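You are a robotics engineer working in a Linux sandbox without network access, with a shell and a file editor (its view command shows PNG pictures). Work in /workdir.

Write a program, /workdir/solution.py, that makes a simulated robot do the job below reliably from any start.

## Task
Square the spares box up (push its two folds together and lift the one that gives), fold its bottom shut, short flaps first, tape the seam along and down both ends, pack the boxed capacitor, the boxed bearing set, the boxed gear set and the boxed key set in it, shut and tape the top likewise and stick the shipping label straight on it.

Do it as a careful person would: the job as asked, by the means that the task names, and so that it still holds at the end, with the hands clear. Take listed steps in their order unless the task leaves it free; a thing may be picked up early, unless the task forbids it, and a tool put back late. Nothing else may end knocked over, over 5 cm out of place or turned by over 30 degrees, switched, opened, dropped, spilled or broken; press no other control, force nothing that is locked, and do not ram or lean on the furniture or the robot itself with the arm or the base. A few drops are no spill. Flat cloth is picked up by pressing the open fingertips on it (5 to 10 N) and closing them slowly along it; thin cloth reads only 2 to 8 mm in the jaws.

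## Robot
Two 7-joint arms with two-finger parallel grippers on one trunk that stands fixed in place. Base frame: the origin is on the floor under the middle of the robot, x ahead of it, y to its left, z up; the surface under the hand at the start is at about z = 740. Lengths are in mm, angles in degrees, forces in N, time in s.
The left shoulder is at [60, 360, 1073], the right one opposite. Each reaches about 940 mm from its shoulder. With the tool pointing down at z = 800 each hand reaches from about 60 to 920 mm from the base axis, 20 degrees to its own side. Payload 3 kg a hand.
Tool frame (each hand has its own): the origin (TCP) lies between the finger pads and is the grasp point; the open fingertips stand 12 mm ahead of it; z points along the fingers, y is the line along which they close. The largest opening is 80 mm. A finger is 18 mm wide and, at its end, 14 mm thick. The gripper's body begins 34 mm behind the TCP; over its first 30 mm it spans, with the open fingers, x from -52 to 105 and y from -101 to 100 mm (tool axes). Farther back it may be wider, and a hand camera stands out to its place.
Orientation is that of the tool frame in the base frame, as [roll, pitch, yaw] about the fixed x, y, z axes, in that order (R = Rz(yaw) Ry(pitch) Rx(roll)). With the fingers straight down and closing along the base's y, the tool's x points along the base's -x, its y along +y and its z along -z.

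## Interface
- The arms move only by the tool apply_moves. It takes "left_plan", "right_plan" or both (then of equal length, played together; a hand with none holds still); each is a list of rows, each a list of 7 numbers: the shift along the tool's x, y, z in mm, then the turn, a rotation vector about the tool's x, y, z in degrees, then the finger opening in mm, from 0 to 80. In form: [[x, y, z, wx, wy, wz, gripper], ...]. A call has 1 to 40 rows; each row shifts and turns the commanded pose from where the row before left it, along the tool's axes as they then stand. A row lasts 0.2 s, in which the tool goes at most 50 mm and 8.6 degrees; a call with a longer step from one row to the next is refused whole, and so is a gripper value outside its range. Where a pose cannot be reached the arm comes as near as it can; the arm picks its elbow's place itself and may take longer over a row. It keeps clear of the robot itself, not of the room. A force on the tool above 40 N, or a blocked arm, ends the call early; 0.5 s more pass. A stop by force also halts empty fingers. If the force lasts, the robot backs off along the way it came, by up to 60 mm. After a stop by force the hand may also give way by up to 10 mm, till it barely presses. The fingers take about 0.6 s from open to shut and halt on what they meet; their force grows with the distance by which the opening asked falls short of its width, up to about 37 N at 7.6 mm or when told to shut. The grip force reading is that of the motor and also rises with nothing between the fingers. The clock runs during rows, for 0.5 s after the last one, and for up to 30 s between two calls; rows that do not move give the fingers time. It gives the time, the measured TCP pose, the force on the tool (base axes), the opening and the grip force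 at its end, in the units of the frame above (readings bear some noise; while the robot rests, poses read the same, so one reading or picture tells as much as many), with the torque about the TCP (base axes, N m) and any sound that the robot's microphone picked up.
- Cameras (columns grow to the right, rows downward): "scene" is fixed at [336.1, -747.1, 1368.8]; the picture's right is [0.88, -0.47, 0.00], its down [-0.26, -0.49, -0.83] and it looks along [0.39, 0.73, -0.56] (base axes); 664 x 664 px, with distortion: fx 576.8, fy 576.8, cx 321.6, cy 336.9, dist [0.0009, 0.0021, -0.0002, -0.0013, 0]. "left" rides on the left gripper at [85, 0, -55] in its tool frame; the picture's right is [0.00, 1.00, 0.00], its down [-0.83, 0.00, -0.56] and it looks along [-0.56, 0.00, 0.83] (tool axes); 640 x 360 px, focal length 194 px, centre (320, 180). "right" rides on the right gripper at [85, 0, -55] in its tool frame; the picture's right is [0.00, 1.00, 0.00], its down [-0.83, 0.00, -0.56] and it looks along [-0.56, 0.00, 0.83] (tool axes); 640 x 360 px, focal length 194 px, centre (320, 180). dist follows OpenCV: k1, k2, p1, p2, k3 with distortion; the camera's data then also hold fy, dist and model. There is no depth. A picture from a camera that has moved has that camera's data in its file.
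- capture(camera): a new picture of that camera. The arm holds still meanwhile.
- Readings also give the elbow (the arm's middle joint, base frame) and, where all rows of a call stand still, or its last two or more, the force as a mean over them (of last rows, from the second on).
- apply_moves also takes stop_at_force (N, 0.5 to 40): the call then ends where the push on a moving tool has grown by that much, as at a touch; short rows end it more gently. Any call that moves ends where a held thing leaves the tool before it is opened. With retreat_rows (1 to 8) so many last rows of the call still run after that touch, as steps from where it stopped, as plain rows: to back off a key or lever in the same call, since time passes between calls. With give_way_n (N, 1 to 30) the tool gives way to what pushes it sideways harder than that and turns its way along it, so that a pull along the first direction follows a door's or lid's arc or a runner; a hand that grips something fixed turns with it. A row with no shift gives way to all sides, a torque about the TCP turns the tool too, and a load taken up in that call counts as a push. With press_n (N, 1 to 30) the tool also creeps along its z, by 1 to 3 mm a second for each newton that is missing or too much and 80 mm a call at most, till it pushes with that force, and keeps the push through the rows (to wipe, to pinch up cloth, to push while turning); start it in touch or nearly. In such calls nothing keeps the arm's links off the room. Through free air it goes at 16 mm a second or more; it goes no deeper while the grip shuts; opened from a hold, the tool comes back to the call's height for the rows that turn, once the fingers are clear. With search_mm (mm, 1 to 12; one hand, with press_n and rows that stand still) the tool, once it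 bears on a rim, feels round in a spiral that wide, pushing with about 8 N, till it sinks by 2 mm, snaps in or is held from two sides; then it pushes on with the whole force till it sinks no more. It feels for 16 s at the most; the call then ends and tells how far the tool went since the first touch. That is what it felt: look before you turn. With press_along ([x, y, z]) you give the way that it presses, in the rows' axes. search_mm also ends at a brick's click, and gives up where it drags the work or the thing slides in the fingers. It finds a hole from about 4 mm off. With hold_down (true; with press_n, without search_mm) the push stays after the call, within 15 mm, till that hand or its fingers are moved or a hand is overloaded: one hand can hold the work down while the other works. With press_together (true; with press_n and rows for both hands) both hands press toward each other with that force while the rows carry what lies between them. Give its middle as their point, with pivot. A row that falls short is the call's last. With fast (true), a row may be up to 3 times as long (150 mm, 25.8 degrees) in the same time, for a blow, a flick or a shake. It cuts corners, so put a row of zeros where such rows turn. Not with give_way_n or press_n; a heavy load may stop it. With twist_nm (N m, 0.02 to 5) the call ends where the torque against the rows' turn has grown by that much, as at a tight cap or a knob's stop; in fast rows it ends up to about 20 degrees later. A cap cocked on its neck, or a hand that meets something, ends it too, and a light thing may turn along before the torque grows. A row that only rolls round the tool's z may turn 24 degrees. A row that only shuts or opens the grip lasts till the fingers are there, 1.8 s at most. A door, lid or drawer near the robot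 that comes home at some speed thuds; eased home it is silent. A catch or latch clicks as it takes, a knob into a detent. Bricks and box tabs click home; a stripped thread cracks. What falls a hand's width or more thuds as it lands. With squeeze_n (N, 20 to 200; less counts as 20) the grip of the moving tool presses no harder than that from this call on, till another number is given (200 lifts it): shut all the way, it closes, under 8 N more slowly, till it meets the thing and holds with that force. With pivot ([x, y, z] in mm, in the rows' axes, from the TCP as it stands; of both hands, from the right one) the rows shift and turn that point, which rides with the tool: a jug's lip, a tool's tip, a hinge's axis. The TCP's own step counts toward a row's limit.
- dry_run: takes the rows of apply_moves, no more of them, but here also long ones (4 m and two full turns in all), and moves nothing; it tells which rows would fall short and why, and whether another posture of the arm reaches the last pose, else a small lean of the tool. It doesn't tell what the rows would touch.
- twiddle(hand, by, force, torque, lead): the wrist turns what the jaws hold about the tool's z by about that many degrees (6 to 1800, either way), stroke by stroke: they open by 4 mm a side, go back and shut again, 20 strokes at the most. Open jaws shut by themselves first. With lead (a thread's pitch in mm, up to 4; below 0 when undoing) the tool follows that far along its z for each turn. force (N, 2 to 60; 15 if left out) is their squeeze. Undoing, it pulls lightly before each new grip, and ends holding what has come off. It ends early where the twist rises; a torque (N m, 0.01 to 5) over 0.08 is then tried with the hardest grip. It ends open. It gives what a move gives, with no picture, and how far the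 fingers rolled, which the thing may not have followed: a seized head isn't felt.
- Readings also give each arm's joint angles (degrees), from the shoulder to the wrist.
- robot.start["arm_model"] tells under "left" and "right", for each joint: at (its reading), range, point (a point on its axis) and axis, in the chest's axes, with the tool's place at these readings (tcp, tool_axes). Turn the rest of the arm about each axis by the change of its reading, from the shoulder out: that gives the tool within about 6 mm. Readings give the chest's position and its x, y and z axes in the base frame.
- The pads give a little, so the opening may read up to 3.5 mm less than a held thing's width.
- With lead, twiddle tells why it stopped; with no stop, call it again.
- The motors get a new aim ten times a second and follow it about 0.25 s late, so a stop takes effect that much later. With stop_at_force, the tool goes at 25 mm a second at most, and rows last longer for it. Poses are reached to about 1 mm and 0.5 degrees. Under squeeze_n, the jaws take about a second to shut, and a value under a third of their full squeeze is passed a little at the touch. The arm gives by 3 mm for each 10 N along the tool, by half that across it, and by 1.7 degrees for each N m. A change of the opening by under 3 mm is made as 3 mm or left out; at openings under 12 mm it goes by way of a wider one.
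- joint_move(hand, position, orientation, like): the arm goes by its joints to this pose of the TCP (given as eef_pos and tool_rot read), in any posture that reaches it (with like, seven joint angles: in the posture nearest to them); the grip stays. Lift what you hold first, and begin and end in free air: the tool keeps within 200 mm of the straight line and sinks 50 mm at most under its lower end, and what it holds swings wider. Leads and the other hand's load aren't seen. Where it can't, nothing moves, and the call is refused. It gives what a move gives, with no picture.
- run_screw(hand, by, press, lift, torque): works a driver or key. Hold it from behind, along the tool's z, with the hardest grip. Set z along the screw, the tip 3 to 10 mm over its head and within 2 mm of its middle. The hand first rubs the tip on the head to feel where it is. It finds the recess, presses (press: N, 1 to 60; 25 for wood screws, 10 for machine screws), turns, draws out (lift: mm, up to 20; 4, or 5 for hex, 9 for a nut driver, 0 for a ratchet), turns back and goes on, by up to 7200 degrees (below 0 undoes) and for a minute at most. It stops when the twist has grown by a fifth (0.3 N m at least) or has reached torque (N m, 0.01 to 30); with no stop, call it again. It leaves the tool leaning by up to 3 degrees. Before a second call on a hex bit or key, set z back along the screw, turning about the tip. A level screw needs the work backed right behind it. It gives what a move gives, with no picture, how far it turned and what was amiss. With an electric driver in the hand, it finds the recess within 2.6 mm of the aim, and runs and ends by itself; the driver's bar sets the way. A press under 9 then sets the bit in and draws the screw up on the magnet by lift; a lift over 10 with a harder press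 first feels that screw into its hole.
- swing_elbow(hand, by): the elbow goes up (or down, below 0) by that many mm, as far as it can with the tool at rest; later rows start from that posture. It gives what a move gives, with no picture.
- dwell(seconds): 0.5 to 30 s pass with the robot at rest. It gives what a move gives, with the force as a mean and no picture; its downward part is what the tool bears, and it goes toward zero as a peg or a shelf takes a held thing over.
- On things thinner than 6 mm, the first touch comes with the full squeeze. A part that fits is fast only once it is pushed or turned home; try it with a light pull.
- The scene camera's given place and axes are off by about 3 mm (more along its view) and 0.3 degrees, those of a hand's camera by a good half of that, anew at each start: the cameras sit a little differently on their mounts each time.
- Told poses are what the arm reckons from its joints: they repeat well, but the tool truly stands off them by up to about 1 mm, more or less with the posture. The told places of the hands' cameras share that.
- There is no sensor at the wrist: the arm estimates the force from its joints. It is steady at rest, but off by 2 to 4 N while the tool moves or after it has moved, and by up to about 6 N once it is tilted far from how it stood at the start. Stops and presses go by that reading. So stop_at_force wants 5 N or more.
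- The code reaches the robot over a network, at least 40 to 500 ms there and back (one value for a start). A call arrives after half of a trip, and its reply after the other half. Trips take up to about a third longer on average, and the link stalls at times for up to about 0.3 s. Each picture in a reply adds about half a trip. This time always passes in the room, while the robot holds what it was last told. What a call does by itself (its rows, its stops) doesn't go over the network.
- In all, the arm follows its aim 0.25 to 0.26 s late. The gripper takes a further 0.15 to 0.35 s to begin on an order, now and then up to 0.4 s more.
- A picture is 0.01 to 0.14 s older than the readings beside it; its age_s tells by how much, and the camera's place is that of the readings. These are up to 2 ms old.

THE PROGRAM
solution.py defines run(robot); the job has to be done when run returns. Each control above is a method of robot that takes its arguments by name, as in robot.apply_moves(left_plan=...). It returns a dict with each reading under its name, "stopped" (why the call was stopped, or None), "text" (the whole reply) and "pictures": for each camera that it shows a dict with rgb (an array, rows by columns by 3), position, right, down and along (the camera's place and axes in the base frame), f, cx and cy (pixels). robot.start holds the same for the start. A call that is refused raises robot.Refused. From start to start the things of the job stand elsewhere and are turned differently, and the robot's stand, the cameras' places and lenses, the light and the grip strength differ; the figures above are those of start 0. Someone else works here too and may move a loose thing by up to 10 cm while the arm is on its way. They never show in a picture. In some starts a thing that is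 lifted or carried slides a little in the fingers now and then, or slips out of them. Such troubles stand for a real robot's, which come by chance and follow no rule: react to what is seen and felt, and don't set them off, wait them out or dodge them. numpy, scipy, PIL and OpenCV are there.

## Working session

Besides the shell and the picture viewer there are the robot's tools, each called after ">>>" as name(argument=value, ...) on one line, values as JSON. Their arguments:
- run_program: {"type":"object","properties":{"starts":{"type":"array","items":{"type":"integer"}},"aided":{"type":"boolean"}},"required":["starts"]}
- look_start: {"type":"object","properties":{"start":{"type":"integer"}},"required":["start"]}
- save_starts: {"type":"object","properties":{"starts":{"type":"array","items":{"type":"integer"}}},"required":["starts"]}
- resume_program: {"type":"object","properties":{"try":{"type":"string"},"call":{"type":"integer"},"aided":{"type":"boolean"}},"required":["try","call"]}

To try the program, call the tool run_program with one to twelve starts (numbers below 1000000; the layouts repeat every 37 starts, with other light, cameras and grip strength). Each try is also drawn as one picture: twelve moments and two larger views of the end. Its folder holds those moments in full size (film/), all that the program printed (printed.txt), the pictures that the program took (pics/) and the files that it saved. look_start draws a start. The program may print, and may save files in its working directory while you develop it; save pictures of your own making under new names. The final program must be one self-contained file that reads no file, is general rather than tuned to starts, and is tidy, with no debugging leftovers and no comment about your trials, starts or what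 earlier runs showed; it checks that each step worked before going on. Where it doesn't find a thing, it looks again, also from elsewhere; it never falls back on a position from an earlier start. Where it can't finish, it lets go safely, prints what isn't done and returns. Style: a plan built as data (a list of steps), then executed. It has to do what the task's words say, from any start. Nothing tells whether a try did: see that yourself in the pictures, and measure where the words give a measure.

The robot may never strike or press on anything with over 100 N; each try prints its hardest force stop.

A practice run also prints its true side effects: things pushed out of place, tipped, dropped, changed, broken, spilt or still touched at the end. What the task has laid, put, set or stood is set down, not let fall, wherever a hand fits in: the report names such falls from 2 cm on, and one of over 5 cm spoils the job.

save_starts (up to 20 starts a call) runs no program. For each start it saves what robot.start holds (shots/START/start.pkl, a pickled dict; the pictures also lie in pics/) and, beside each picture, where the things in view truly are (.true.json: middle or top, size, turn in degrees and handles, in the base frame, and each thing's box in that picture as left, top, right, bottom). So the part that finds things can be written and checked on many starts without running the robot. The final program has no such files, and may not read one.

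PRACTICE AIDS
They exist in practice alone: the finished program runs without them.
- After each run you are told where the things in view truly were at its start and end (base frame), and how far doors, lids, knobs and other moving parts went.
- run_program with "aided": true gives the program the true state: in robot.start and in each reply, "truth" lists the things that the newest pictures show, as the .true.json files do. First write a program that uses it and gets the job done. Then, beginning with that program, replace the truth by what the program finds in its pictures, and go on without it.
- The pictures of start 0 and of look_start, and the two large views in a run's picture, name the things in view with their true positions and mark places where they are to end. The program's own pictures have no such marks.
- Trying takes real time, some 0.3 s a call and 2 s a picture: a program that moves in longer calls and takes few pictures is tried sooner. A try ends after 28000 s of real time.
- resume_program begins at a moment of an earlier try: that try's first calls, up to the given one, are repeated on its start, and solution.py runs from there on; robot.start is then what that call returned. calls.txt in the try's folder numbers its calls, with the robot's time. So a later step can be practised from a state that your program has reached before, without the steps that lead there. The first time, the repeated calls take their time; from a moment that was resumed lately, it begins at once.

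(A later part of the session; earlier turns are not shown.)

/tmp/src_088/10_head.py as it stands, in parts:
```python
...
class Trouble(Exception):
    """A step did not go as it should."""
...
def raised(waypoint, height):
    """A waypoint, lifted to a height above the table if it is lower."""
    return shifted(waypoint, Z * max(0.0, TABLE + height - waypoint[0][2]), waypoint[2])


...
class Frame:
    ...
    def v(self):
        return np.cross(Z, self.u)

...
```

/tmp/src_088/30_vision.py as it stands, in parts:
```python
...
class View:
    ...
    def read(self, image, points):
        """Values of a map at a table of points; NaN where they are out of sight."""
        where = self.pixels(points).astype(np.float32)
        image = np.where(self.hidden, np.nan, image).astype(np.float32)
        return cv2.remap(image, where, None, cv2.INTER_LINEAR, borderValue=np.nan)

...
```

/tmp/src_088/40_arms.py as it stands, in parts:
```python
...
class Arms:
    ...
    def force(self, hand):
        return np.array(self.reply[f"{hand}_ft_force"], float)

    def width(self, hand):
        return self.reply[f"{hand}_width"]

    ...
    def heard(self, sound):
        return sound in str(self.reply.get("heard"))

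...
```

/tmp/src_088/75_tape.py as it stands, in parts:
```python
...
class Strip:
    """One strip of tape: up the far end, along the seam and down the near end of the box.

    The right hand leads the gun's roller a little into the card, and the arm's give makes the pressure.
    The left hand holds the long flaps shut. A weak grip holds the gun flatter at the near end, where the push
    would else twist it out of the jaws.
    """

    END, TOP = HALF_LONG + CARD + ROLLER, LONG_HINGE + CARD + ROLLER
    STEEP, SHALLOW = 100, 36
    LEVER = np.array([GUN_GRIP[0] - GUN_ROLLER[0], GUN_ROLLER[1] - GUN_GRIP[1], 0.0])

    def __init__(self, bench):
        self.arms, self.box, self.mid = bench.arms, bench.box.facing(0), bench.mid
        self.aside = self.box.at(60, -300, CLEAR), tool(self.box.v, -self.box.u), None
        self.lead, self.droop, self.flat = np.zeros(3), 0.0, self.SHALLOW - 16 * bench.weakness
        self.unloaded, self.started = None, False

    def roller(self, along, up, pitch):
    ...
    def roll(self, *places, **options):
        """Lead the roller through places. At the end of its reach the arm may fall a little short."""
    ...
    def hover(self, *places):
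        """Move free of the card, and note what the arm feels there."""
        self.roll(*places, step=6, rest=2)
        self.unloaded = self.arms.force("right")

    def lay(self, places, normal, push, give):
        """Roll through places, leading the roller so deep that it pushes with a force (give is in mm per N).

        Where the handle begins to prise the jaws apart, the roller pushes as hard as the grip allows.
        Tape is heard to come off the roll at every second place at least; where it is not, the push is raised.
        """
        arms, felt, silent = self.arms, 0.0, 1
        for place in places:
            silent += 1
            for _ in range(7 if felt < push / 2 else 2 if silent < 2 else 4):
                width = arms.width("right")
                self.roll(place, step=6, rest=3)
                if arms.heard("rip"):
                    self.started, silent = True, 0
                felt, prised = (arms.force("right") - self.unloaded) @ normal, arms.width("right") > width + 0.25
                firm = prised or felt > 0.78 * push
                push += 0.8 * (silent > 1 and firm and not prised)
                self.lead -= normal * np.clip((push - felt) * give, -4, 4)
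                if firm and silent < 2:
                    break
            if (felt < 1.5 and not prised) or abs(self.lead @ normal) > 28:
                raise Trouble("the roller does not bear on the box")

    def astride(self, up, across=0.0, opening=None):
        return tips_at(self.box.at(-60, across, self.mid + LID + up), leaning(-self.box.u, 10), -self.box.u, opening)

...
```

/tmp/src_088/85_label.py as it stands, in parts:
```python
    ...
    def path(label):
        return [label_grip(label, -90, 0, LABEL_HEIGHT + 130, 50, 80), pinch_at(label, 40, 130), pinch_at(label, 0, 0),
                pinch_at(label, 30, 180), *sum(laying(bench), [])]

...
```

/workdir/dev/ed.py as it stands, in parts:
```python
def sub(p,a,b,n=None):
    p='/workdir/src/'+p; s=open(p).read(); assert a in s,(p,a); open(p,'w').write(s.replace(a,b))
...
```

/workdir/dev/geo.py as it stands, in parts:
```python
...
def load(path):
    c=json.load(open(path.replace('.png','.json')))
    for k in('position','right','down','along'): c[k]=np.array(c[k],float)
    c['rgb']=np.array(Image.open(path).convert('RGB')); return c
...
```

```bash
cd /workdir && python3 - <<'EOF'
import pickle,glob,re
seen={}
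for d in sorted(glob.glob('/workdir/runs/*_start*')):
    s=int(d.split('start')[-1])
    try: f=open(d+'/raw.pkl','rb')
    except Exception: continue
    L=[]
    try:
        while 1: L.append(pickle.load(f))
    except Exception: pass
    g=[r['right_gripper_force'] for n,kw,r in L if 'right_gripper_force' in r and 21<r['right_width']<22.4 and r['right_gripper_force']>10]
    if g: seen[s]=(round(sorted(g)[len(g)//2],1),d.split('/')[-1])
print(sorted((v[0],k,v[1][:3]) for k,v in seen.items()))
EOF
grep -l "roller does not bear" runs/08[4-9]*/printed.txt; grep -c "" /dev/null; cat src/40_arms.py
```

```text
[(20.0, 176, '091'), (20.1, 13, '067'), (21.0, 173, '091'), (22.0, 41, '080'), (22.0, 56, '079'), (22.1, 83, '082'), (23.0, 8, '066'), (23.1, 22, '069'), (23.9, 113, '084'), (24.0, 6, '069'), (24.0, 55, '083'), (24.0, 87, '082'), (24.9, 25, '067'), (26.0, 1, '066'), (26.0, 101, '080'), (26.0, 116, '084'), (26.0, 129, '084'), (27.0, 24, '067'), (27.0, 31, '057'), (27.0, 66, '075'), (27.0, 76, '082'), (27.0, 77, '082'), (27.0, 177, '091'), (28.0, 32, '075'), (28.0, 74, '080'), (28.9, 63, '080'), (29.0, 18, '057'), (29.0, 58, '080'), (29.0, 67, '075'), (30.0, 27, '069'), (30.0, 78, '082'), (30.0, 91, '082'), (30.1, 21, '057'), (30.1, 88, '082'), (31.0, 19, '069'), (31.0, 111, '084'), (31.1, 4, '057'), (31.1, 15, '057'), (32.0, 132, '085'), (32.1, 5, '057'), (32.1, 34, '069'), (32.9, 142, '084'), (33.0, 33, '069'), (33.0, 37, '075'), (33.0, 43, '075'), (33.0, 60, '080'), (33.9, 30, '069'), (34.0, 3, '067'), (34.0, 20, '067'), (34.0, 46, '080'), (34.0, 105, '082'), (35.0, 9, '067'), (35.0, 124, '084'), (37.0, 0, '069'), (37.0, 11, '067'), (37.9, 108, '080'), (38.0, 23, '067'), (38.0, 70, '075'), (38.0, 93, '080'), (39.0, 2, '066'), (39.0, 36, '069'), (39.0, 71, '075'),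 (40.0, 120, '084'), (40.1, 79, '082'), (40.9, 75, '082'), (41.0, 7, '066'), (41.0, 73, '075'), (41.0, 144, '084'), (41.9, 128, '084'), (42.0, 14, '057'), (42.0, 29, '069'), (43.9, 64, '075'), (44.0, 59, '075'), (44.0, 110, '080'), (44.0, 125, '084'), (45.0, 12, '067'), (45.0, 145, '084')]
runs/088_start152/printed.txt
runs/089_start173/printed.txt
runs/089_start176/printed.txt
0
# ---------------------------------------------------------------------------- moving
# A waypoint is (TCP position, tool axes, finger opening or None to keep it).

def angle_between(axes, other):
    return np.degrees(Rotation.from_matrix(axes.T @ other).magnitude())


def pieces(start, goal, step, spin):
    """Into how many pieces the way between two waypoints falls, at most step mm and spin degrees each."""
    return int(max(np.linalg.norm(goal[0] - start[0]) / step, angle_between(start[1], goal[1]) / spin) - 1e-6) + 1


def span(hand, position, fingers):
    """How far the wrist is from the shoulder, for a place of the TCP and a direction of the fingers."""
    offset = position - SHOULDER[hand]
    ahead = offset @ fingers
    return np.hypot(np.linalg.norm(offset - ahead * fingers) - 88, ahead - 207)


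def reachable(hand, waypoint):
    """A waypoint, shifted toward the shoulder or away from it into easy reach."""
    position, axes, opening = waypoint
    outward = unit((position - 207 * axes[:, 2] - SHOULDER[hand]) * (1, 1, 0))
    for _ in range(3):
        length = span(hand, position, axes[:, 2])
        position = position + outward * (np.clip(length, NEAR, FAR) - length)
    return position, axes, opening


class ArmModel:
    """Kinematics of one arm, to choose postures that leave room in every joint."""

    EASY, LEEWAY = np.array([10, 10, 5, 120, 0, 65, -45]), np.array([80, 60, 60, 80, 120, 100, 200])
    USUAL = [(10, 10, 5, 120, 0, 65, roll) for roll in (20, -70, -160, 100)]
    UNUSUAL = [(10 - out, 30, out, 120, wrist, 30, roll)
               for out, wrist, roll in product((-40, 0, 40), (-120, 0, 120), (-150, -40, 70))]

    def __init__(self, start, hand):
        model, chest = start["arm_model"][hand], np.array(start["chest position"])
        self.zero, (self.low, self.high) = np.array(model["at"]), np.array(model["range"]).T
        self.points, self.axes = model["point"] + chest, unit(np.array(model["axis"]))
        self.tcp, self.tool = model["tcp"] + chest, np.array(model["tool_axes"]).T

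    def forward(self, joints):
        """Tool position and axes, their Jacobian, and the places of the joints."""
        turns = Rotation.from_rotvec(self.axes * (joints - self.zero)[:, None], degrees=True).as_matrix()
        rotation, shift, points, axes = np.eye(3), np.zeros(3), [], []
        for point, axis, own in zip(self.points, self.axes, turns):
            points.append(rotation @ point + shift)
            axes.append(rotation @ axis)
            shift, rotation = shift + rotation @ (point - own @ point), rotation @ own
        tcp = rotation @ self.tcp + shift
        return tcp, rotation @ self.tool, np.hstack([np.cross(axes, tcp - points) / 300, axes]).T, points

    def solve(self, waypoint, joints, easing=20):
        """Joint angles for a waypoint near the given ones, and by how much they miss it.

        For some rounds, the joints also ease away from their ends.
        """
        for count in range(easing + 10):
            tcp, axes, jacobian, _ = self.forward(joints)
            miss = np.r_[(waypoint[0] - tcp) / 300, Rotation.from_matrix(waypoint[1] @ axes.T).as_rotvec()]
            inverse = jacobian.T @ np.linalg.inv(jacobian @ jacobian.T + 1e-4 * np.eye(6))
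            relief = -0.1 * ((2 * joints - self.low - self.high) / (self.high - self.low)) ** 7 * (count < easing)
            change = inverse @ miss + relief - inverse @ jacobian @ relief
            size = np.abs(change).max()
            joints = np.clip(joints + np.degrees(change) * min(1, 0.3 / (size + 1e-9)), self.low, self.high)
            if size < 2e-3:
                break
        return joints, 300 * np.linalg.norm(miss)

    def follow(self, joints, path):
        """Go through a path with the least motion of the joints, as the robot does.

        Returns the last joint angles, and how much the arm had to strain and how awkward it was on average.
        """
        places = list(path[:1])
        for start, goal in zip(path, path[1:]):
            twist = Rotation.from_matrix(start[1].T @ goal[1]).as_rotvec()
            places += [(start[0] + (goal[0] - start[0]) * share, start[1] @ Rotation.from_rotvec(twist * share).as_matrix())
                       for share in np.linspace(0, 1, pieces(start, goal, 45, 8) + 1)[1:]]
        strain, awkwardness = 0.0, 0.0
        for place in places:
            before, (joints, miss) = joints, self.solve(place, joints, 1)
            room = min((joints - self.low).min(), (self.high - joints).min(), joints[3] - 30)
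            _, _, jacobian, points = self.forward(joints)
            from_trunk = np.linalg.norm(np.linspace(*points[3:5], 5)[:, :2], axis=1).min()
            excesses = (10 * (miss - 1), (12 - room) / 2, (np.abs(joints - before).max() - 20) / 4, (190 - from_trunk) / 5,
                        50 * (0.15 - np.linalg.svd(jacobian, compute_uv=False)[-1]))
            strain = max(strain, np.maximum(excesses, 0).sum())
            awkwardness += np.sum(((joints - self.EASY) / self.LEEWAY) ** 2) / len(places)
            if strain > 500:
                break
        return joints, strain, awkwardness

    def effort(self, joints, way, work):
        """How hard it is to go along a way from some joint angles, and then through the waypoints of the work."""
        joints, strain, _ = self.follow(joints, way)
        return strain if strain > 500 else strain + sum(self.follow(joints, work)[1:])

    def posture(self, way, work, enough=3.0):
        """The joint angles with which to begin a way, so that it and the work take least effort; and that effort."""
        found = []
        for seeds in (self.USUAL, self.UNUSUAL):
            for seed in seeds:
                joints, miss = self.solve(way[0], np.array(seed, float))
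                if all(np.abs(joints - other).max() > 15 for other, _ in found):
                    found.append((joints, self.effort(joints, way, work) if miss < 2 else 1000 + miss))
            if any(effort < enough for _, effort in found):
                break
        return min(found, key=lambda option: option[1])


class Arms:
    """Both arms: their readings, their cameras and moves through waypoints."""

    def __init__(self, robot):
        self.robot, self.reply = robot, robot.start
        self.models = {hand: ArmModel(robot.start, hand) for hand in HANDS}
        self.grey = {hand: hand_grey(robot.start["pictures"][hand]) for hand in HANDS}
        self.aim = {hand: (*self.pose(hand), 80.0) for hand in HANDS}
        self.headroom, self.rear = CLEAR, np.inf

    def pose(self, hand):
        axes = Rotation.from_euler("xyz", self.reply[f"{hand}_tool_rot"], degrees=True).as_matrix()
        return np.array(self.reply[f"{hand}_eef_pos"], float), axes

    def force(self, hand):
        return np.array(self.reply[f"{hand}_ft_force"], float)

    def width(self, hand):
        return self.reply[f"{hand}_width"]

    def joints(self, hand):
        return np.array(self.reply[f"{hand}_joint angles"], float)

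    def heard(self, sound):
        return sound in str(self.reply.get("heard"))

    def look(self, hand):
        return View(self.robot.capture(camera=hand)["pictures"][hand], self.grey[hand], self.width(hand))

    def wait(self, seconds):
        self.reply = self.robot.dwell(seconds=seconds)

    def rows(self, paths, step, spin):
        """Rows that take the hands through paths of equal length, and the last waypoints."""
        now, rows = {hand: self.aim[hand] for hand in paths}, {hand: [] for hand in paths}
        for goals in zip(*paths.values()):
            count = max(pieces(now[hand], goal, step, spin) for hand, goal in zip(paths, goals))
            for hand, goal in zip(paths, goals):
                position, axes, opening = now[hand]
                opening = opening if goal[2] is None else float(goal[2])
                twist = Rotation.from_matrix(axes.T @ goal[1]).as_rotvec(degrees=True) / count
                for _ in range(count):
                    rows[hand].append([*(axes.T @ (goal[0] - position) / count).tolist(), *twist.tolist(), opening])
                    axes = axes @ Rotation.from_rotvec(twist, degrees=True).as_matrix()
                now[hand] = (goal[0], goal[1], opening)
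        return rows, now

    def move(self, paths, step=45, spin=8, rest=0, **options):
        """Follow paths with at most step mm and spin degrees a row, then rest for some rows.

        With stop_at_force it tells whether something was touched; any other stop is trouble.
        """
        rows, ends = self.rows(paths, step, spin)
        for hand in rows:
            rows[hand] += [[0.0] * 6 + [ends[hand][2]]] * rest
        for first in range(0, len(rows[hand]), 40):
            plans = {f"{hand}_plan": rows[hand][first:first + 40] for hand in rows}
            try:
                self.reply = self.robot.apply_moves(**plans, **options)
                stop, refusal = self.reply["stopped"], "out of reach" if "out of reach" in self.reply["text"] else None
            except self.robot.Refused as error:
                stop, refusal = None, error
            if stop or refusal:
                self.aim.update({hand: (*self.pose(hand), rows[hand][first][6]) for hand in paths})
                if stop and "force" in stop and "stop_at_force" in options:
                    return True
                kind = Refusal if not stop else Loss if "left the tool" in stop else Trouble
                raise kind(f"the {' and the '.join(paths)} hand stopped ({stop or refusal})")
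        self.aim.update(ends)
        return False

    def go(self, hand, *waypoints, **options):
        return self.move({hand: waypoints}, **options)

    def both(self, path, **options):
        """Move each hand through the waypoints that a function gives for it."""
        return self.move({hand: path(hand) for hand in HANDS}, **options)

    def grip(self, hands, opening, **options):
        self.move({hand: [shifted(self.aim[hand], opening=opening)] for hand in hands}, rest=2, **options)

    def within(self, hand, waypoint):
        """A waypoint, shifted into easy reach. High up on the right it also leaves the hand room to turn before the shelf."""
        waypoint = reachable(hand, waypoint)
        x, y, z = waypoint[0]
        return shifted(waypoint, X * min(self.rear - 135 - x, 0) if y < -100 and z > TABLE + 305 else 0, waypoint[2])

    def over(self, hand, waypoint):
        return self.within(hand, raised(waypoint, self.headroom))

    def is_low(self, hand):
        return self.aim[hand][0][2] < TABLE + self.headroom - 3

    def rise(self, hands):
        paths = {hand: [self.over(hand, self.aim[hand])] for hand in hands if self.is_low(hand)}
        if paths:
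            self.move(paths)

    def swing(self, hand, waypoint, like):
        position, axes, _ = waypoint
        try:
            self.reply = self.robot.joint_move(
                hand=hand, position=position.tolist(), like=like.tolist(),
                orientation=Rotation.from_matrix(axes).as_euler("xyz", degrees=True).tolist())
        except self.robot.Refused as refusal:
            raise Refusal(f"the {hand} arm cannot swing round ({refusal})") from None
        arrived = not self.reply["stopped"]
        self.aim[hand] = (*((position, axes) if arrived else self.pose(hand)), self.aim[hand][2])
        if not arrived:
            raise Trouble(f"the {hand} arm stopped ({self.reply['stopped']})")

    def cross(self, goals):
        self.move({hand: [self.over(hand, self.aim[hand]), self.over(hand, goal), goal] for hand, goal in goals.items()})
        self.aim.update({hand: (self.pose(hand)[0], *self.aim[hand][1:]) for hand in goals})

    def travel(self, goals, ahead=lambda hand: []):
        """Take hands up, over everything on the table and down to their goals.

        An arm swings into another posture on the way if that suits the goal and the waypoints ahead of it better.
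        Where the robot refuses the way, the hands go one by one by way of their parking places.
        """
        def plan(hand, via):
            return via, *self.models[hand].posture([via, self.over(hand, goals[hand]), goals[hand]], [goals[hand], *ahead(hand)])

        try:
            for hand, goal in goals.items():
                aim, about = self.aim[hand], angle_between(self.aim[hand][1], goal[1]) > 120
                direct = np.inf if about else self.models[hand].effort(
                    self.joints(hand), [aim, self.over(hand, aim), self.over(hand, goal), goal], [goal, *ahead(hand)])
                if direct > 2:
                    via, joints, effort = plan(hand, self.over(hand, shifted(goal, SIDE[hand] * 70 * Y)))
                    if effort + 1 < direct:
                        self.rise(goals)
                        self.swing(hand, via, joints)
            self.cross(goals)
        except Refusal:
            for hand in goals:
                with suppress(Refusal):
                    self.go(hand, self.over(hand, self.aim[hand]), self.over(hand, (PARK[hand], *self.aim[hand][1:])))
            for hand, goal in goals.items():
                with suppress(Refusal):
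                    self.swing(hand, *plan(hand, self.over(hand, (PARK[hand], *goal[1:])))[:2])
                self.cross({hand: goal})

    def travel_both(self, goal, **ahead):
        self.travel({hand: goal(hand) for hand in HANDS}, **ahead)

    def park(self, *hands):
        self.travel({hand: parked(hand) for hand in hands})

    def peer(self, goals, **ahead):
        """Pictures from some hands at their goals, or from as near to these as they come."""
        with suppress(Refusal):
            self.travel({hand: self.within(hand, goal) for hand, goal in goals.items()}, **ahead)
        return [self.look(hand) for hand in goals]
```

```bash
cd /workdir && python3 - <<'EOF'
import sys; sys.path.insert(0,'dev')
from ed import sub
f='75_tape.py'
sub(f,'''    STEEP, SHALLOW = 100, 36
''','''    STEEP, SHALLOW, GAPE = 100, 36, 1.7
''')
sub(f,'''        self.unloaded, self.started = None, False
''','''        self.unloaded, self.shut, self.started = None, None, False
''')
sub(f,'''        """Move free of the card, and note what the arm feels there."""
        self.roll(*places, step=6, rest=2)
        self.unloaded = self.arms.force("right")
''','''        """Move free of the card, and note what the arm feels there and how wide the jaws stand."""
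        self.roll(*places, step=6, rest=2)
        self.unloaded, self.shut = self.arms.force("right"), self.arms.width("right")
''')
sub(f,'''        Where the handle begins to prise the jaws apart, the roller pushes as hard as the grip allows.
''','''        Where the handle prises the jaws apart, the roller pushes as hard as the grip allows; once they gape, it goes no deeper.
''')
sub(f,'''                felt, prised = (arms.force("right") - self.unloaded) @ normal, arms.width("right") > width + 0.25
''','''                felt, gape = (arms.force("right") - self.unloaded) @ normal, arms.width("right") - self.shut
                prised = arms.width("right") > width + 0.25 or gape > self.GAPE
''')
sub(f,'''np.clip((push - felt) * give, -4, 4)
''','''np.clip((push - felt) * give, -4, 4 * (gape <= self.GAPE))
''')
sub(f,'''abs(self.lead @ normal) > 28:
''','''abs(self.lead @ normal) > 28 + 5 * gape:
''')
EOF
awk '{ if (length($0)>m) m=length($0) } END {print m}' src/*.py; awk 'length($0)>126 {print FILENAME": "FNR": "length($0)}' src/*.py; dev/build.sh dev 10 5 091_start176 8
```

```text
129
src/40_arms.py: 236: 129
src/50_scene.py: 215: 127
src/50_scene.py: 299: 128
src/75_tape.py: 193: 128
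src/80_pack.py: 31: 129
resume 091_start176 call 94
```

>>> resume_program(try="091_start176", call=94, aided=true)

```text
start 176: the program ran to its end; ended at 388 s after 83 calls; force stops 0; side effects: none; picture: runs/092_start176/film.png
truly, at the start (base frame, mm): spares box middle [691.0, -70.0, 742.0], turned -111.0 degrees; boxed capacitor middle [748.0, 340.0, 767.0], turned -94.0 degrees; spares box inside top [650.0, -53.0, 818.0], turned -111.0 degrees; boxed bearing set middle [741.0, 238.0, 766.0], turned -88.0 degrees; boxed gear set middle [853.0, 337.0, 769.0], turned -99.0 degrees; boxed key set middle [856.0, 234.0, 765.0], turned -82.0 degrees; shipping label middle [901.0, -241.0, 815.0], turned -69.0 degrees; spares box back wall middle [637.0, -209.0, 751.0], turned to 178.0 degrees (shut 90.0, open 0.0); spares box back bottom flap middle [554.0, -177.0, 751.0], turned to 0.0 degrees (shut 90.0, open 0.0); spares box back top flap middle [719.0, -241.0, 751.0], turned to 0.0 degrees (shut 90.0, open 0.0); spares box front bottom flap middle [608.0, -37.0, 742.0], turned to 0.0 degrees (shut 90.0, open 0.0); spares box left wall middle [704.0, -37.0, 748.0], turned to 2.0 degrees (shut 90.0, open 0.0); spares box front top flap middle [774.0, -102.0, 742.0], turned to 0.0 degrees (shut 90.0, open 0.0); spares box left bottom flap middle [625.0, -6.0, 748.0], turned to 0.0 degrees (shut 90.0, open 0.0); spares box left top flap middle [783.0, -68.0, 748.0], turned to 0.0 degrees (shut 90.0, open 0.0); red tape gun middle [774.0, -458.0, 769.0], turned 17.0 degrees
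truly, at the end (base frame, mm): spares box middle [610.0, -141.0, 866.0], turned -9.0 degrees; boxed capacitor middle [748.0, 340.0, 767.0], turned -94.0 degrees; spares box inside top [621.0, -65.0, 911.0], turned -9.0 degrees; boxed bearing set middle [741.0, 238.0, 766.0], turned -88.0 degrees; boxed gear set middle [853.0, 337.0, 769.0], turned -99.0 degrees; boxed key set middle [856.0, 234.0, 765.0], turned -82.0 degrees; shipping label middle [901.0, -241.0, 815.0], turned -69.0 degrees; spares box front bottom flap middle [615.0, -103.0, 917.0], turned to 89.9 degrees (shut 90.0, open 0.0); spares box back wall middle [633.0, 11.0, 866.0], turned to 90.0 degrees (shut 90.0, open 0.0); spares box left bottom flap middle [548.0, -54.0, 913.0], turned to 90.0 degrees (shut 90.0, open 0.0); spares box back bottom flap middle [627.0, -27.0, 917.0], turned to 90.3 degrees (shut 90.0, open 0.0)
truly, parts that move: spares box back wall turns from 90 (shut) to 0 (open) degrees: 178 at the start, 45.1 to 178 on the way, 90 at the end; spares box back bottom flap turns from 90 (shut) to 0 (open) degrees: 0 at the start, -7.8 to 90.3 on the way, 90.3 at the end; spares box back top flap turns from 90 (shut) to 0 (open) degrees: 0 at the start, -0.2 to 3.2 on the way, 1.5 at the end; spares box front bottom flap turns from 90 (shut) to 0 (open) degrees: 0 at the start, -0.5 to 90.3 on the way, 89.9 at the end; spares box left wall turns from 90 (shut) to 0 (open) degrees: 2 at the start, 2 to 134.9 on the way, 90 at the end; spares box front top flap turns from 90 (shut) to 0 (open) degrees: 0 at the start, -0.3 to 5.6 on the way, 1 at the end; spares box left bottom flap turns from 90 (shut) to 0 (open) degrees: 0 at the start, -2.1 to 114.9 on the way, 90 at the end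; spares box left top flap turns from 90 (shut) to 0 (open) degrees: 0 at the start, 0 to 0 on the way, 0 at the end
end 9@177 put the tape g t388 e[-0.6 1. -0.5] [91 90 74 84]/90.0 [90 90 90 90]
```

```bash
cd /workdir && awk '/^== 8/,/^== 9/' runs/092_start176/log.txt | grep -v "^      fit" | sed -E 's/\| l \[[^|]*\|/|/' | cut -c1-150 | grep -E "roll:|heard" | head -70; ls runs/092_start176/pics | tail -8; cat dev/ends.py | head -40
```

```text
108 t248.2 apply_moves roll:1642<bring_gun:1697<tape_seam:1748 | r [ 826.7  -99.2 1054.6] F[-0.1 -3.4 -3.1] w22.0
109 t249.8 apply_moves roll:1642<hover:1649<far_end:1700 | r [ 819.5  -97.7 1038.5] F[ 0.5 -1.8 -4.2] w22.0
110 t251.5 apply_moves roll:1642<lay:1663<far_end:1701 | r [ 810.   -96.3 1038.5] F[ 0.9 -2.3 -4.2] w22.0
111 t252.9 apply_moves roll:1642<lay:1663<far_end:1701 | r [ 805.9  -95.7 1038.5] F[ 0.4 -2.2 -4.6] w22.0
112 t254.4 apply_moves roll:1642<lay:1663<far_end:1701 | r [ 802.4  -95.7 1038.6] F[ 4.  -3.2 -4.3] w22.1
113 t255.8 apply_moves roll:1642<lay:1663<far_end:1701 | r [ 801.3  -95.5 1038.8] F[ 3.2 -3.2 -4.6] w22.1
114 t257.3 apply_moves roll:1642<lay:1663<far_end:1701 | r [ 799.2  -94.8 1038.6] F[ 3.6 -2.7 -4.4] w22.3
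115 t258.7 apply_moves roll:1642<lay:1663<far_end:1701 | r [ 796.5  -94.5 1039. ] F[ 4.3 -2.5 -4.3] w22.7
116 t260.1 apply_moves roll:1642<lay:1663<far_end:1701 | r [ 795.3  -94.2 1039.2] F[ 5.1 -2.6 -3.7] w22.7
117 t262.0 apply_moves roll:1642<lay:1663<far_end:1701 | r [ 793.9  -94.4 1051. ] F[ 4.6 -2.4 -3.9] w22.9
      >> heard: rip
118 t263.4 apply_moves roll:1642<lay:1663<far_end:1701 | r [ 792.3  -93.5 1051.6] F[ 5.3 -2.4 -3.1] w23.0
      >> heard: rip
119 t265.3 apply_moves roll:1642<lay:1663<far_end:1701 | r [ 790.8  -93.3 1063.3] F[ 4.9 -3.  -5.4] w23.0
120 t266.7 apply_moves roll:1642<lay:1663<far_end:1701 | r [ 789.4  -92.9 1063. ] F[ 4.8 -3.1 -5.3] w23.2
121 t268.6 apply_moves roll:1642<lay:1663<far_end:1701 | r [ 787.6  -93.4 1075.7] F[ 6.9 -2.3 -4.4] w23.6
      >> heard: rip
122 t271.2 apply_moves roll:1642<hover:1649<far_end:1702 | r [ 774.4  -89.6 1102.8] F[ 0.6 -2.  -3.8] w22.0
123 t272.9 apply_moves roll:1642<lay:1663<seam:1711 | r [ 774.2  -89.8 1095.9] F[ 0.  -1.6 -3.4] w22.0
124 t274.4 apply_moves roll:1642<lay:1663<seam:1711 | r [ 773.9  -89.9 1094.6] F[ 1.2 -2.2  1.4] w22.0
      >> heard: rip
125 t275.8 apply_moves roll:1642<lay:1663<seam:1711 | r [ 773.6  -90.1 1094.4] F[ 1.4 -2.1  3.1] w22.0
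126 t277.9 apply_moves roll:1642<lay:1663<seam:1711 | r [ 751.6  -86.7 1094. ] F[ 0.9 -3.5  3.3] w22.0
      >> heard: rip
127 t280.1 apply_moves roll:1642<lay:1663<seam:1711 | r [ 727.   -82.2 1093.9] F[ 0.9 -3.   6.9] w22.0
      >> heard: rip
130 t289.0 apply_moves roll:1642<lay:1663<seam:1715 | r [ 711.8  -78.9 1099.7] F[ 0.6 -2.8 -0.5] w22.3
131 t290.5 apply_moves roll:1642<lay:1663<seam:1715 | r [ 712.2  -79.4 1099.3] F[ 1.1 -2.2  3.3] w22.3
132 t291.9 apply_moves roll:1642<lay:1663<seam:1715 | r [ 712.2  -79.4 1099.3] F[ 1.  -2.2  3.4] w22.3
133 t293.4 apply_moves roll:1642<lay:1663<seam:1715 | r [ 712.2  -79.4 1099.2] F[ 1.  -2.3  3.3] w22.3
134 t294.8 apply_moves roll:1642<lay:1663<seam:1715 | r [ 712.   -79.7 1099.3] F[ 1.6 -1.9  4.9] w22.3
135 t296.2 apply_moves roll:1642<lay:1663<seam:1715 | r [ 712.6  -79.6 1099.1] F[ 1.7 -2.4  6.6] w22.3
136 t297.7 apply_moves roll:1642<lay:1663<seam:1715 | r [ 712.6  -79.6 1099.1] F[ 1.6 -2.4  6.7] w22.3
137 t300.6 apply_moves roll:1642<lay:1663<seam:1715 | r [ 670.6  -72.5 1104.7] F[ 1.4 -3.1  9.5] w22.1
      >> heard: rip
138 t303.4 apply_moves roll:1642<lay:1663<seam:1715 | r [ 628.7  -64.5 1106.1] F[ 2.5 -3.   9.6] w22.0
      >> heard: rip
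139 t306.3 apply_moves roll:1642<lay:1663<seam:1715 | r [ 587.2  -56.9 1103.9] F[ 1.2 -2.9  7.3] w22.0
      >> heard: rip
140 t309.1 apply_moves roll:1642<lay:1663<seam:1715 | r [ 545.5  -49.8 1097.5] F[ 0.9 -1.6  6.4] w22.0
      >> heard: rip
141 t311.9 apply_moves roll:1642<lay:1663<seam:1715 | r [ 504.3  -42.  1087.7] F[ 1.7 -2.1  3.2] w22.1
      >> heard: rip
142 t313.4 apply_moves roll:1642<lay:1663<seam:1715 | r [ 504.4  -41.5 1087.5] F[-0.2 -2.5  6.1] w22.1
143 t316.0 apply_moves roll:1642<lay:1663<seam:1715 | r [ 464.8  -34.4 1073.2] F[ 0.9 -3.2  2.7] w22.7
      >> heard: rip
144 t318.8 apply_moves roll:1642<lay:1663<seam:1715 | r [ 427.2  -27.4 1057.3] F[ 1.  -2.7  2.9] w22.7
      >> heard: rip
145 t320.2 apply_moves roll:1642<lay:1663<seam:1715 | r [ 426.6  -27.2 1056. ] F[ 0.8 -2.7  4.2] w22.9
146 t322.4 apply_moves roll:1642<lay:1663<seam:1715 | r [ 401.4  -22.5 1047. ] F[ 0.9 -2.3  3.2] w23.0
      >> heard: rip
147 t323.9 apply_moves roll:1642<lay:1663<seam:1715 | r [ 401.   -22.5 1046. ] F[-0.3 -2.1  5.1] w23.2
148 t326.2 apply_moves roll:1642<near_end:1718<tape_seam:1748 | r [ 370.   -16.3 1050.1] F[ 0.5 -3.7 -2.9] w22.0
149 t330.5 apply_moves roll:1642<hover:1649<near_end:1720 | r [340.2 -11.7 987. ] F[ 0.8 -3.7 -2.9] w22.0
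150 t332.2 apply_moves roll:1642<lay:1663<near_end:1721 | r [350.7 -13.8 987. ] F[-4.2 -1.5 -4.5] w22.1
      >> heard: rip
151 t333.8 apply_moves roll:1642<lay:1663<near_end:1721 | r [350.6 -13.8 976.1] F[-2.7 -1.1 -2.4] w22.1
152 t335.2 apply_moves roll:1642<lay:1663<near_end:1721 | r [352.3 -13.7 976. ] F[-3.  -1.2 -2.1] w22.3
153 t336.9 apply_moves roll:1642<lay:1663<near_end:1721 | r [353.3 -14.2 965.7] F[-1.4 -1.9 -2.9] w22.7
      >> heard: rip
154 t338.7 apply_moves roll:1642<lay:1663<near_end:1721 | r [356.2 -14.6 955.4] F[-1.1 -1.8 -3.2] w23.2
155 t339.7 apply_moves roll:1642<cut:1725<tape_seam:1748 | r [348.5 -12.8 955.4] F[ 1.9 -3.4 -3.5] w23.2
156 t342.0 apply_moves roll:1642<cut:1727<tape_seam:1748 | r [ 382.4  -19.  1087.8] F[ 1.7 -2.9 -2.5] w22.5
      >> heard: snap
202_left.json
202_left.png
203_right.json
203_right.png
206_left.json
206_left.png
211_right.json
211_right.png
import sys; sys.path.insert(0,'/workdir/dev'); from vis import *
# ends.py run... : unrolled end walls + lid of every is_taped picture
rows=[]
for run in sys.argv[1:]:
    S=[x for x in shots(run) if 'is_taped' in x[5] and 'views_of' not in x[5]]; row=[]
    for n,c,P,v,T,l in S:
        t=T['spares box']; up=t['centre'][2]<820; cor=T.get('left wall',{}).get('now',90)
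        b=Frame(*t['centre'][:2],t['yaw']).moved(76.75*cos(cor),(-1 if up else 1)*76.75*sin(cor)).facing(0); lid=t['centre'][2]-740+52.5
        e=-SIDE[c]; line=[(e*a,lid) for a in np.arange(40,113.5,.5)]+[(e*113.5,lid-d) for d in np.arange(0,105,.5)]
        g=b.place([[(a,y,z) for y in np.arange(-50,50,.5)] for a,z in line])
        im=cv2.remap(P['rgb'],v.pixels(g).astype(np.float32),None,cv2.INTER_CUBIC); im=np.clip(im*(150/np.percentile(im[150:],80)),0,255).astype(np.uint8)
        for d in range(0,101,10): cv2.line(im,(0,147+2*d),(20 if d%50 else 40,147+2*d),(255,255,255),1)
        cv2.putText(im,f'{run[-7:]} {n}',(2,14),0,.45,(255,255,255)); row.append(im)
    rows+=row
while len(rows)%8 and len(rows)>8: rows.append(rows[0]*0)
cv2.imwrite('/workdir/v/a.png',np.vstack([np.hstack(rows[i:i+8]) for i in range(0,len(rows),8)])[...,::-1])
```

```bash
cd /workdir && python3 - <<'EOF'
import sys; sys.path.insert(0,'dev')
from ed import sub
f='75_tape.py'
sub(f,'''        self.unloaded, self.shut, self.started = None, None, False
''','''        self.unloaded, self.shut, self.started, self.silent = None, None, False, 1
''')
s=open('src/'+f).read()
a=s.index('    def lay(self'); b=s.index('    def astride(')
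s=s[:a]+'''    def lay(self, places, normal, push, give):
        """Roll through places, leading the roller so deep that it pushes with a force (give is in mm per N).

        Where the handle prises the jaws apart, the roller pushes as hard as the grip allows, and once they gape
        it goes no deeper. Tape is heard to come off the roll at every second place at least; else the push is raised.
        """
        arms, felt = self.arms, 0.0
        for place in places:
            self.silent += 1
            for _ in range(7 if felt < push / 2 else 2 if self.silent < 2 else 4):
                width = arms.width("right")
                self.roll(place, step=6, rest=3)
                if arms.heard("rip"):
                    self.started, self.silent = True, 0
                felt, gape = (arms.force("right") - self.unloaded) @ normal, arms.width("right") - self.shut
                prised = arms.width("right") > width + 0.25 or gape > self.GAPE
                firm = prised or felt > 0.78 * push
                push += 0.8 * (self.silent > 1 and firm and not prised)
                self.lead -= normal * np.clip((push - felt) * give, -4, 4 * (gape <= self.GAPE))
                if firm and self.silent < 2:
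                    break
            if (felt < 1.5 and not prised) or abs(self.lead @ normal) > 28 + 5 * gape:
                raise Trouble("the roller does not bear on the box")

'''+s[b:]
open('src/'+f,'w').write(s)
EOF
dev/build.sh dev 99 5
```

```text
(no output)
```

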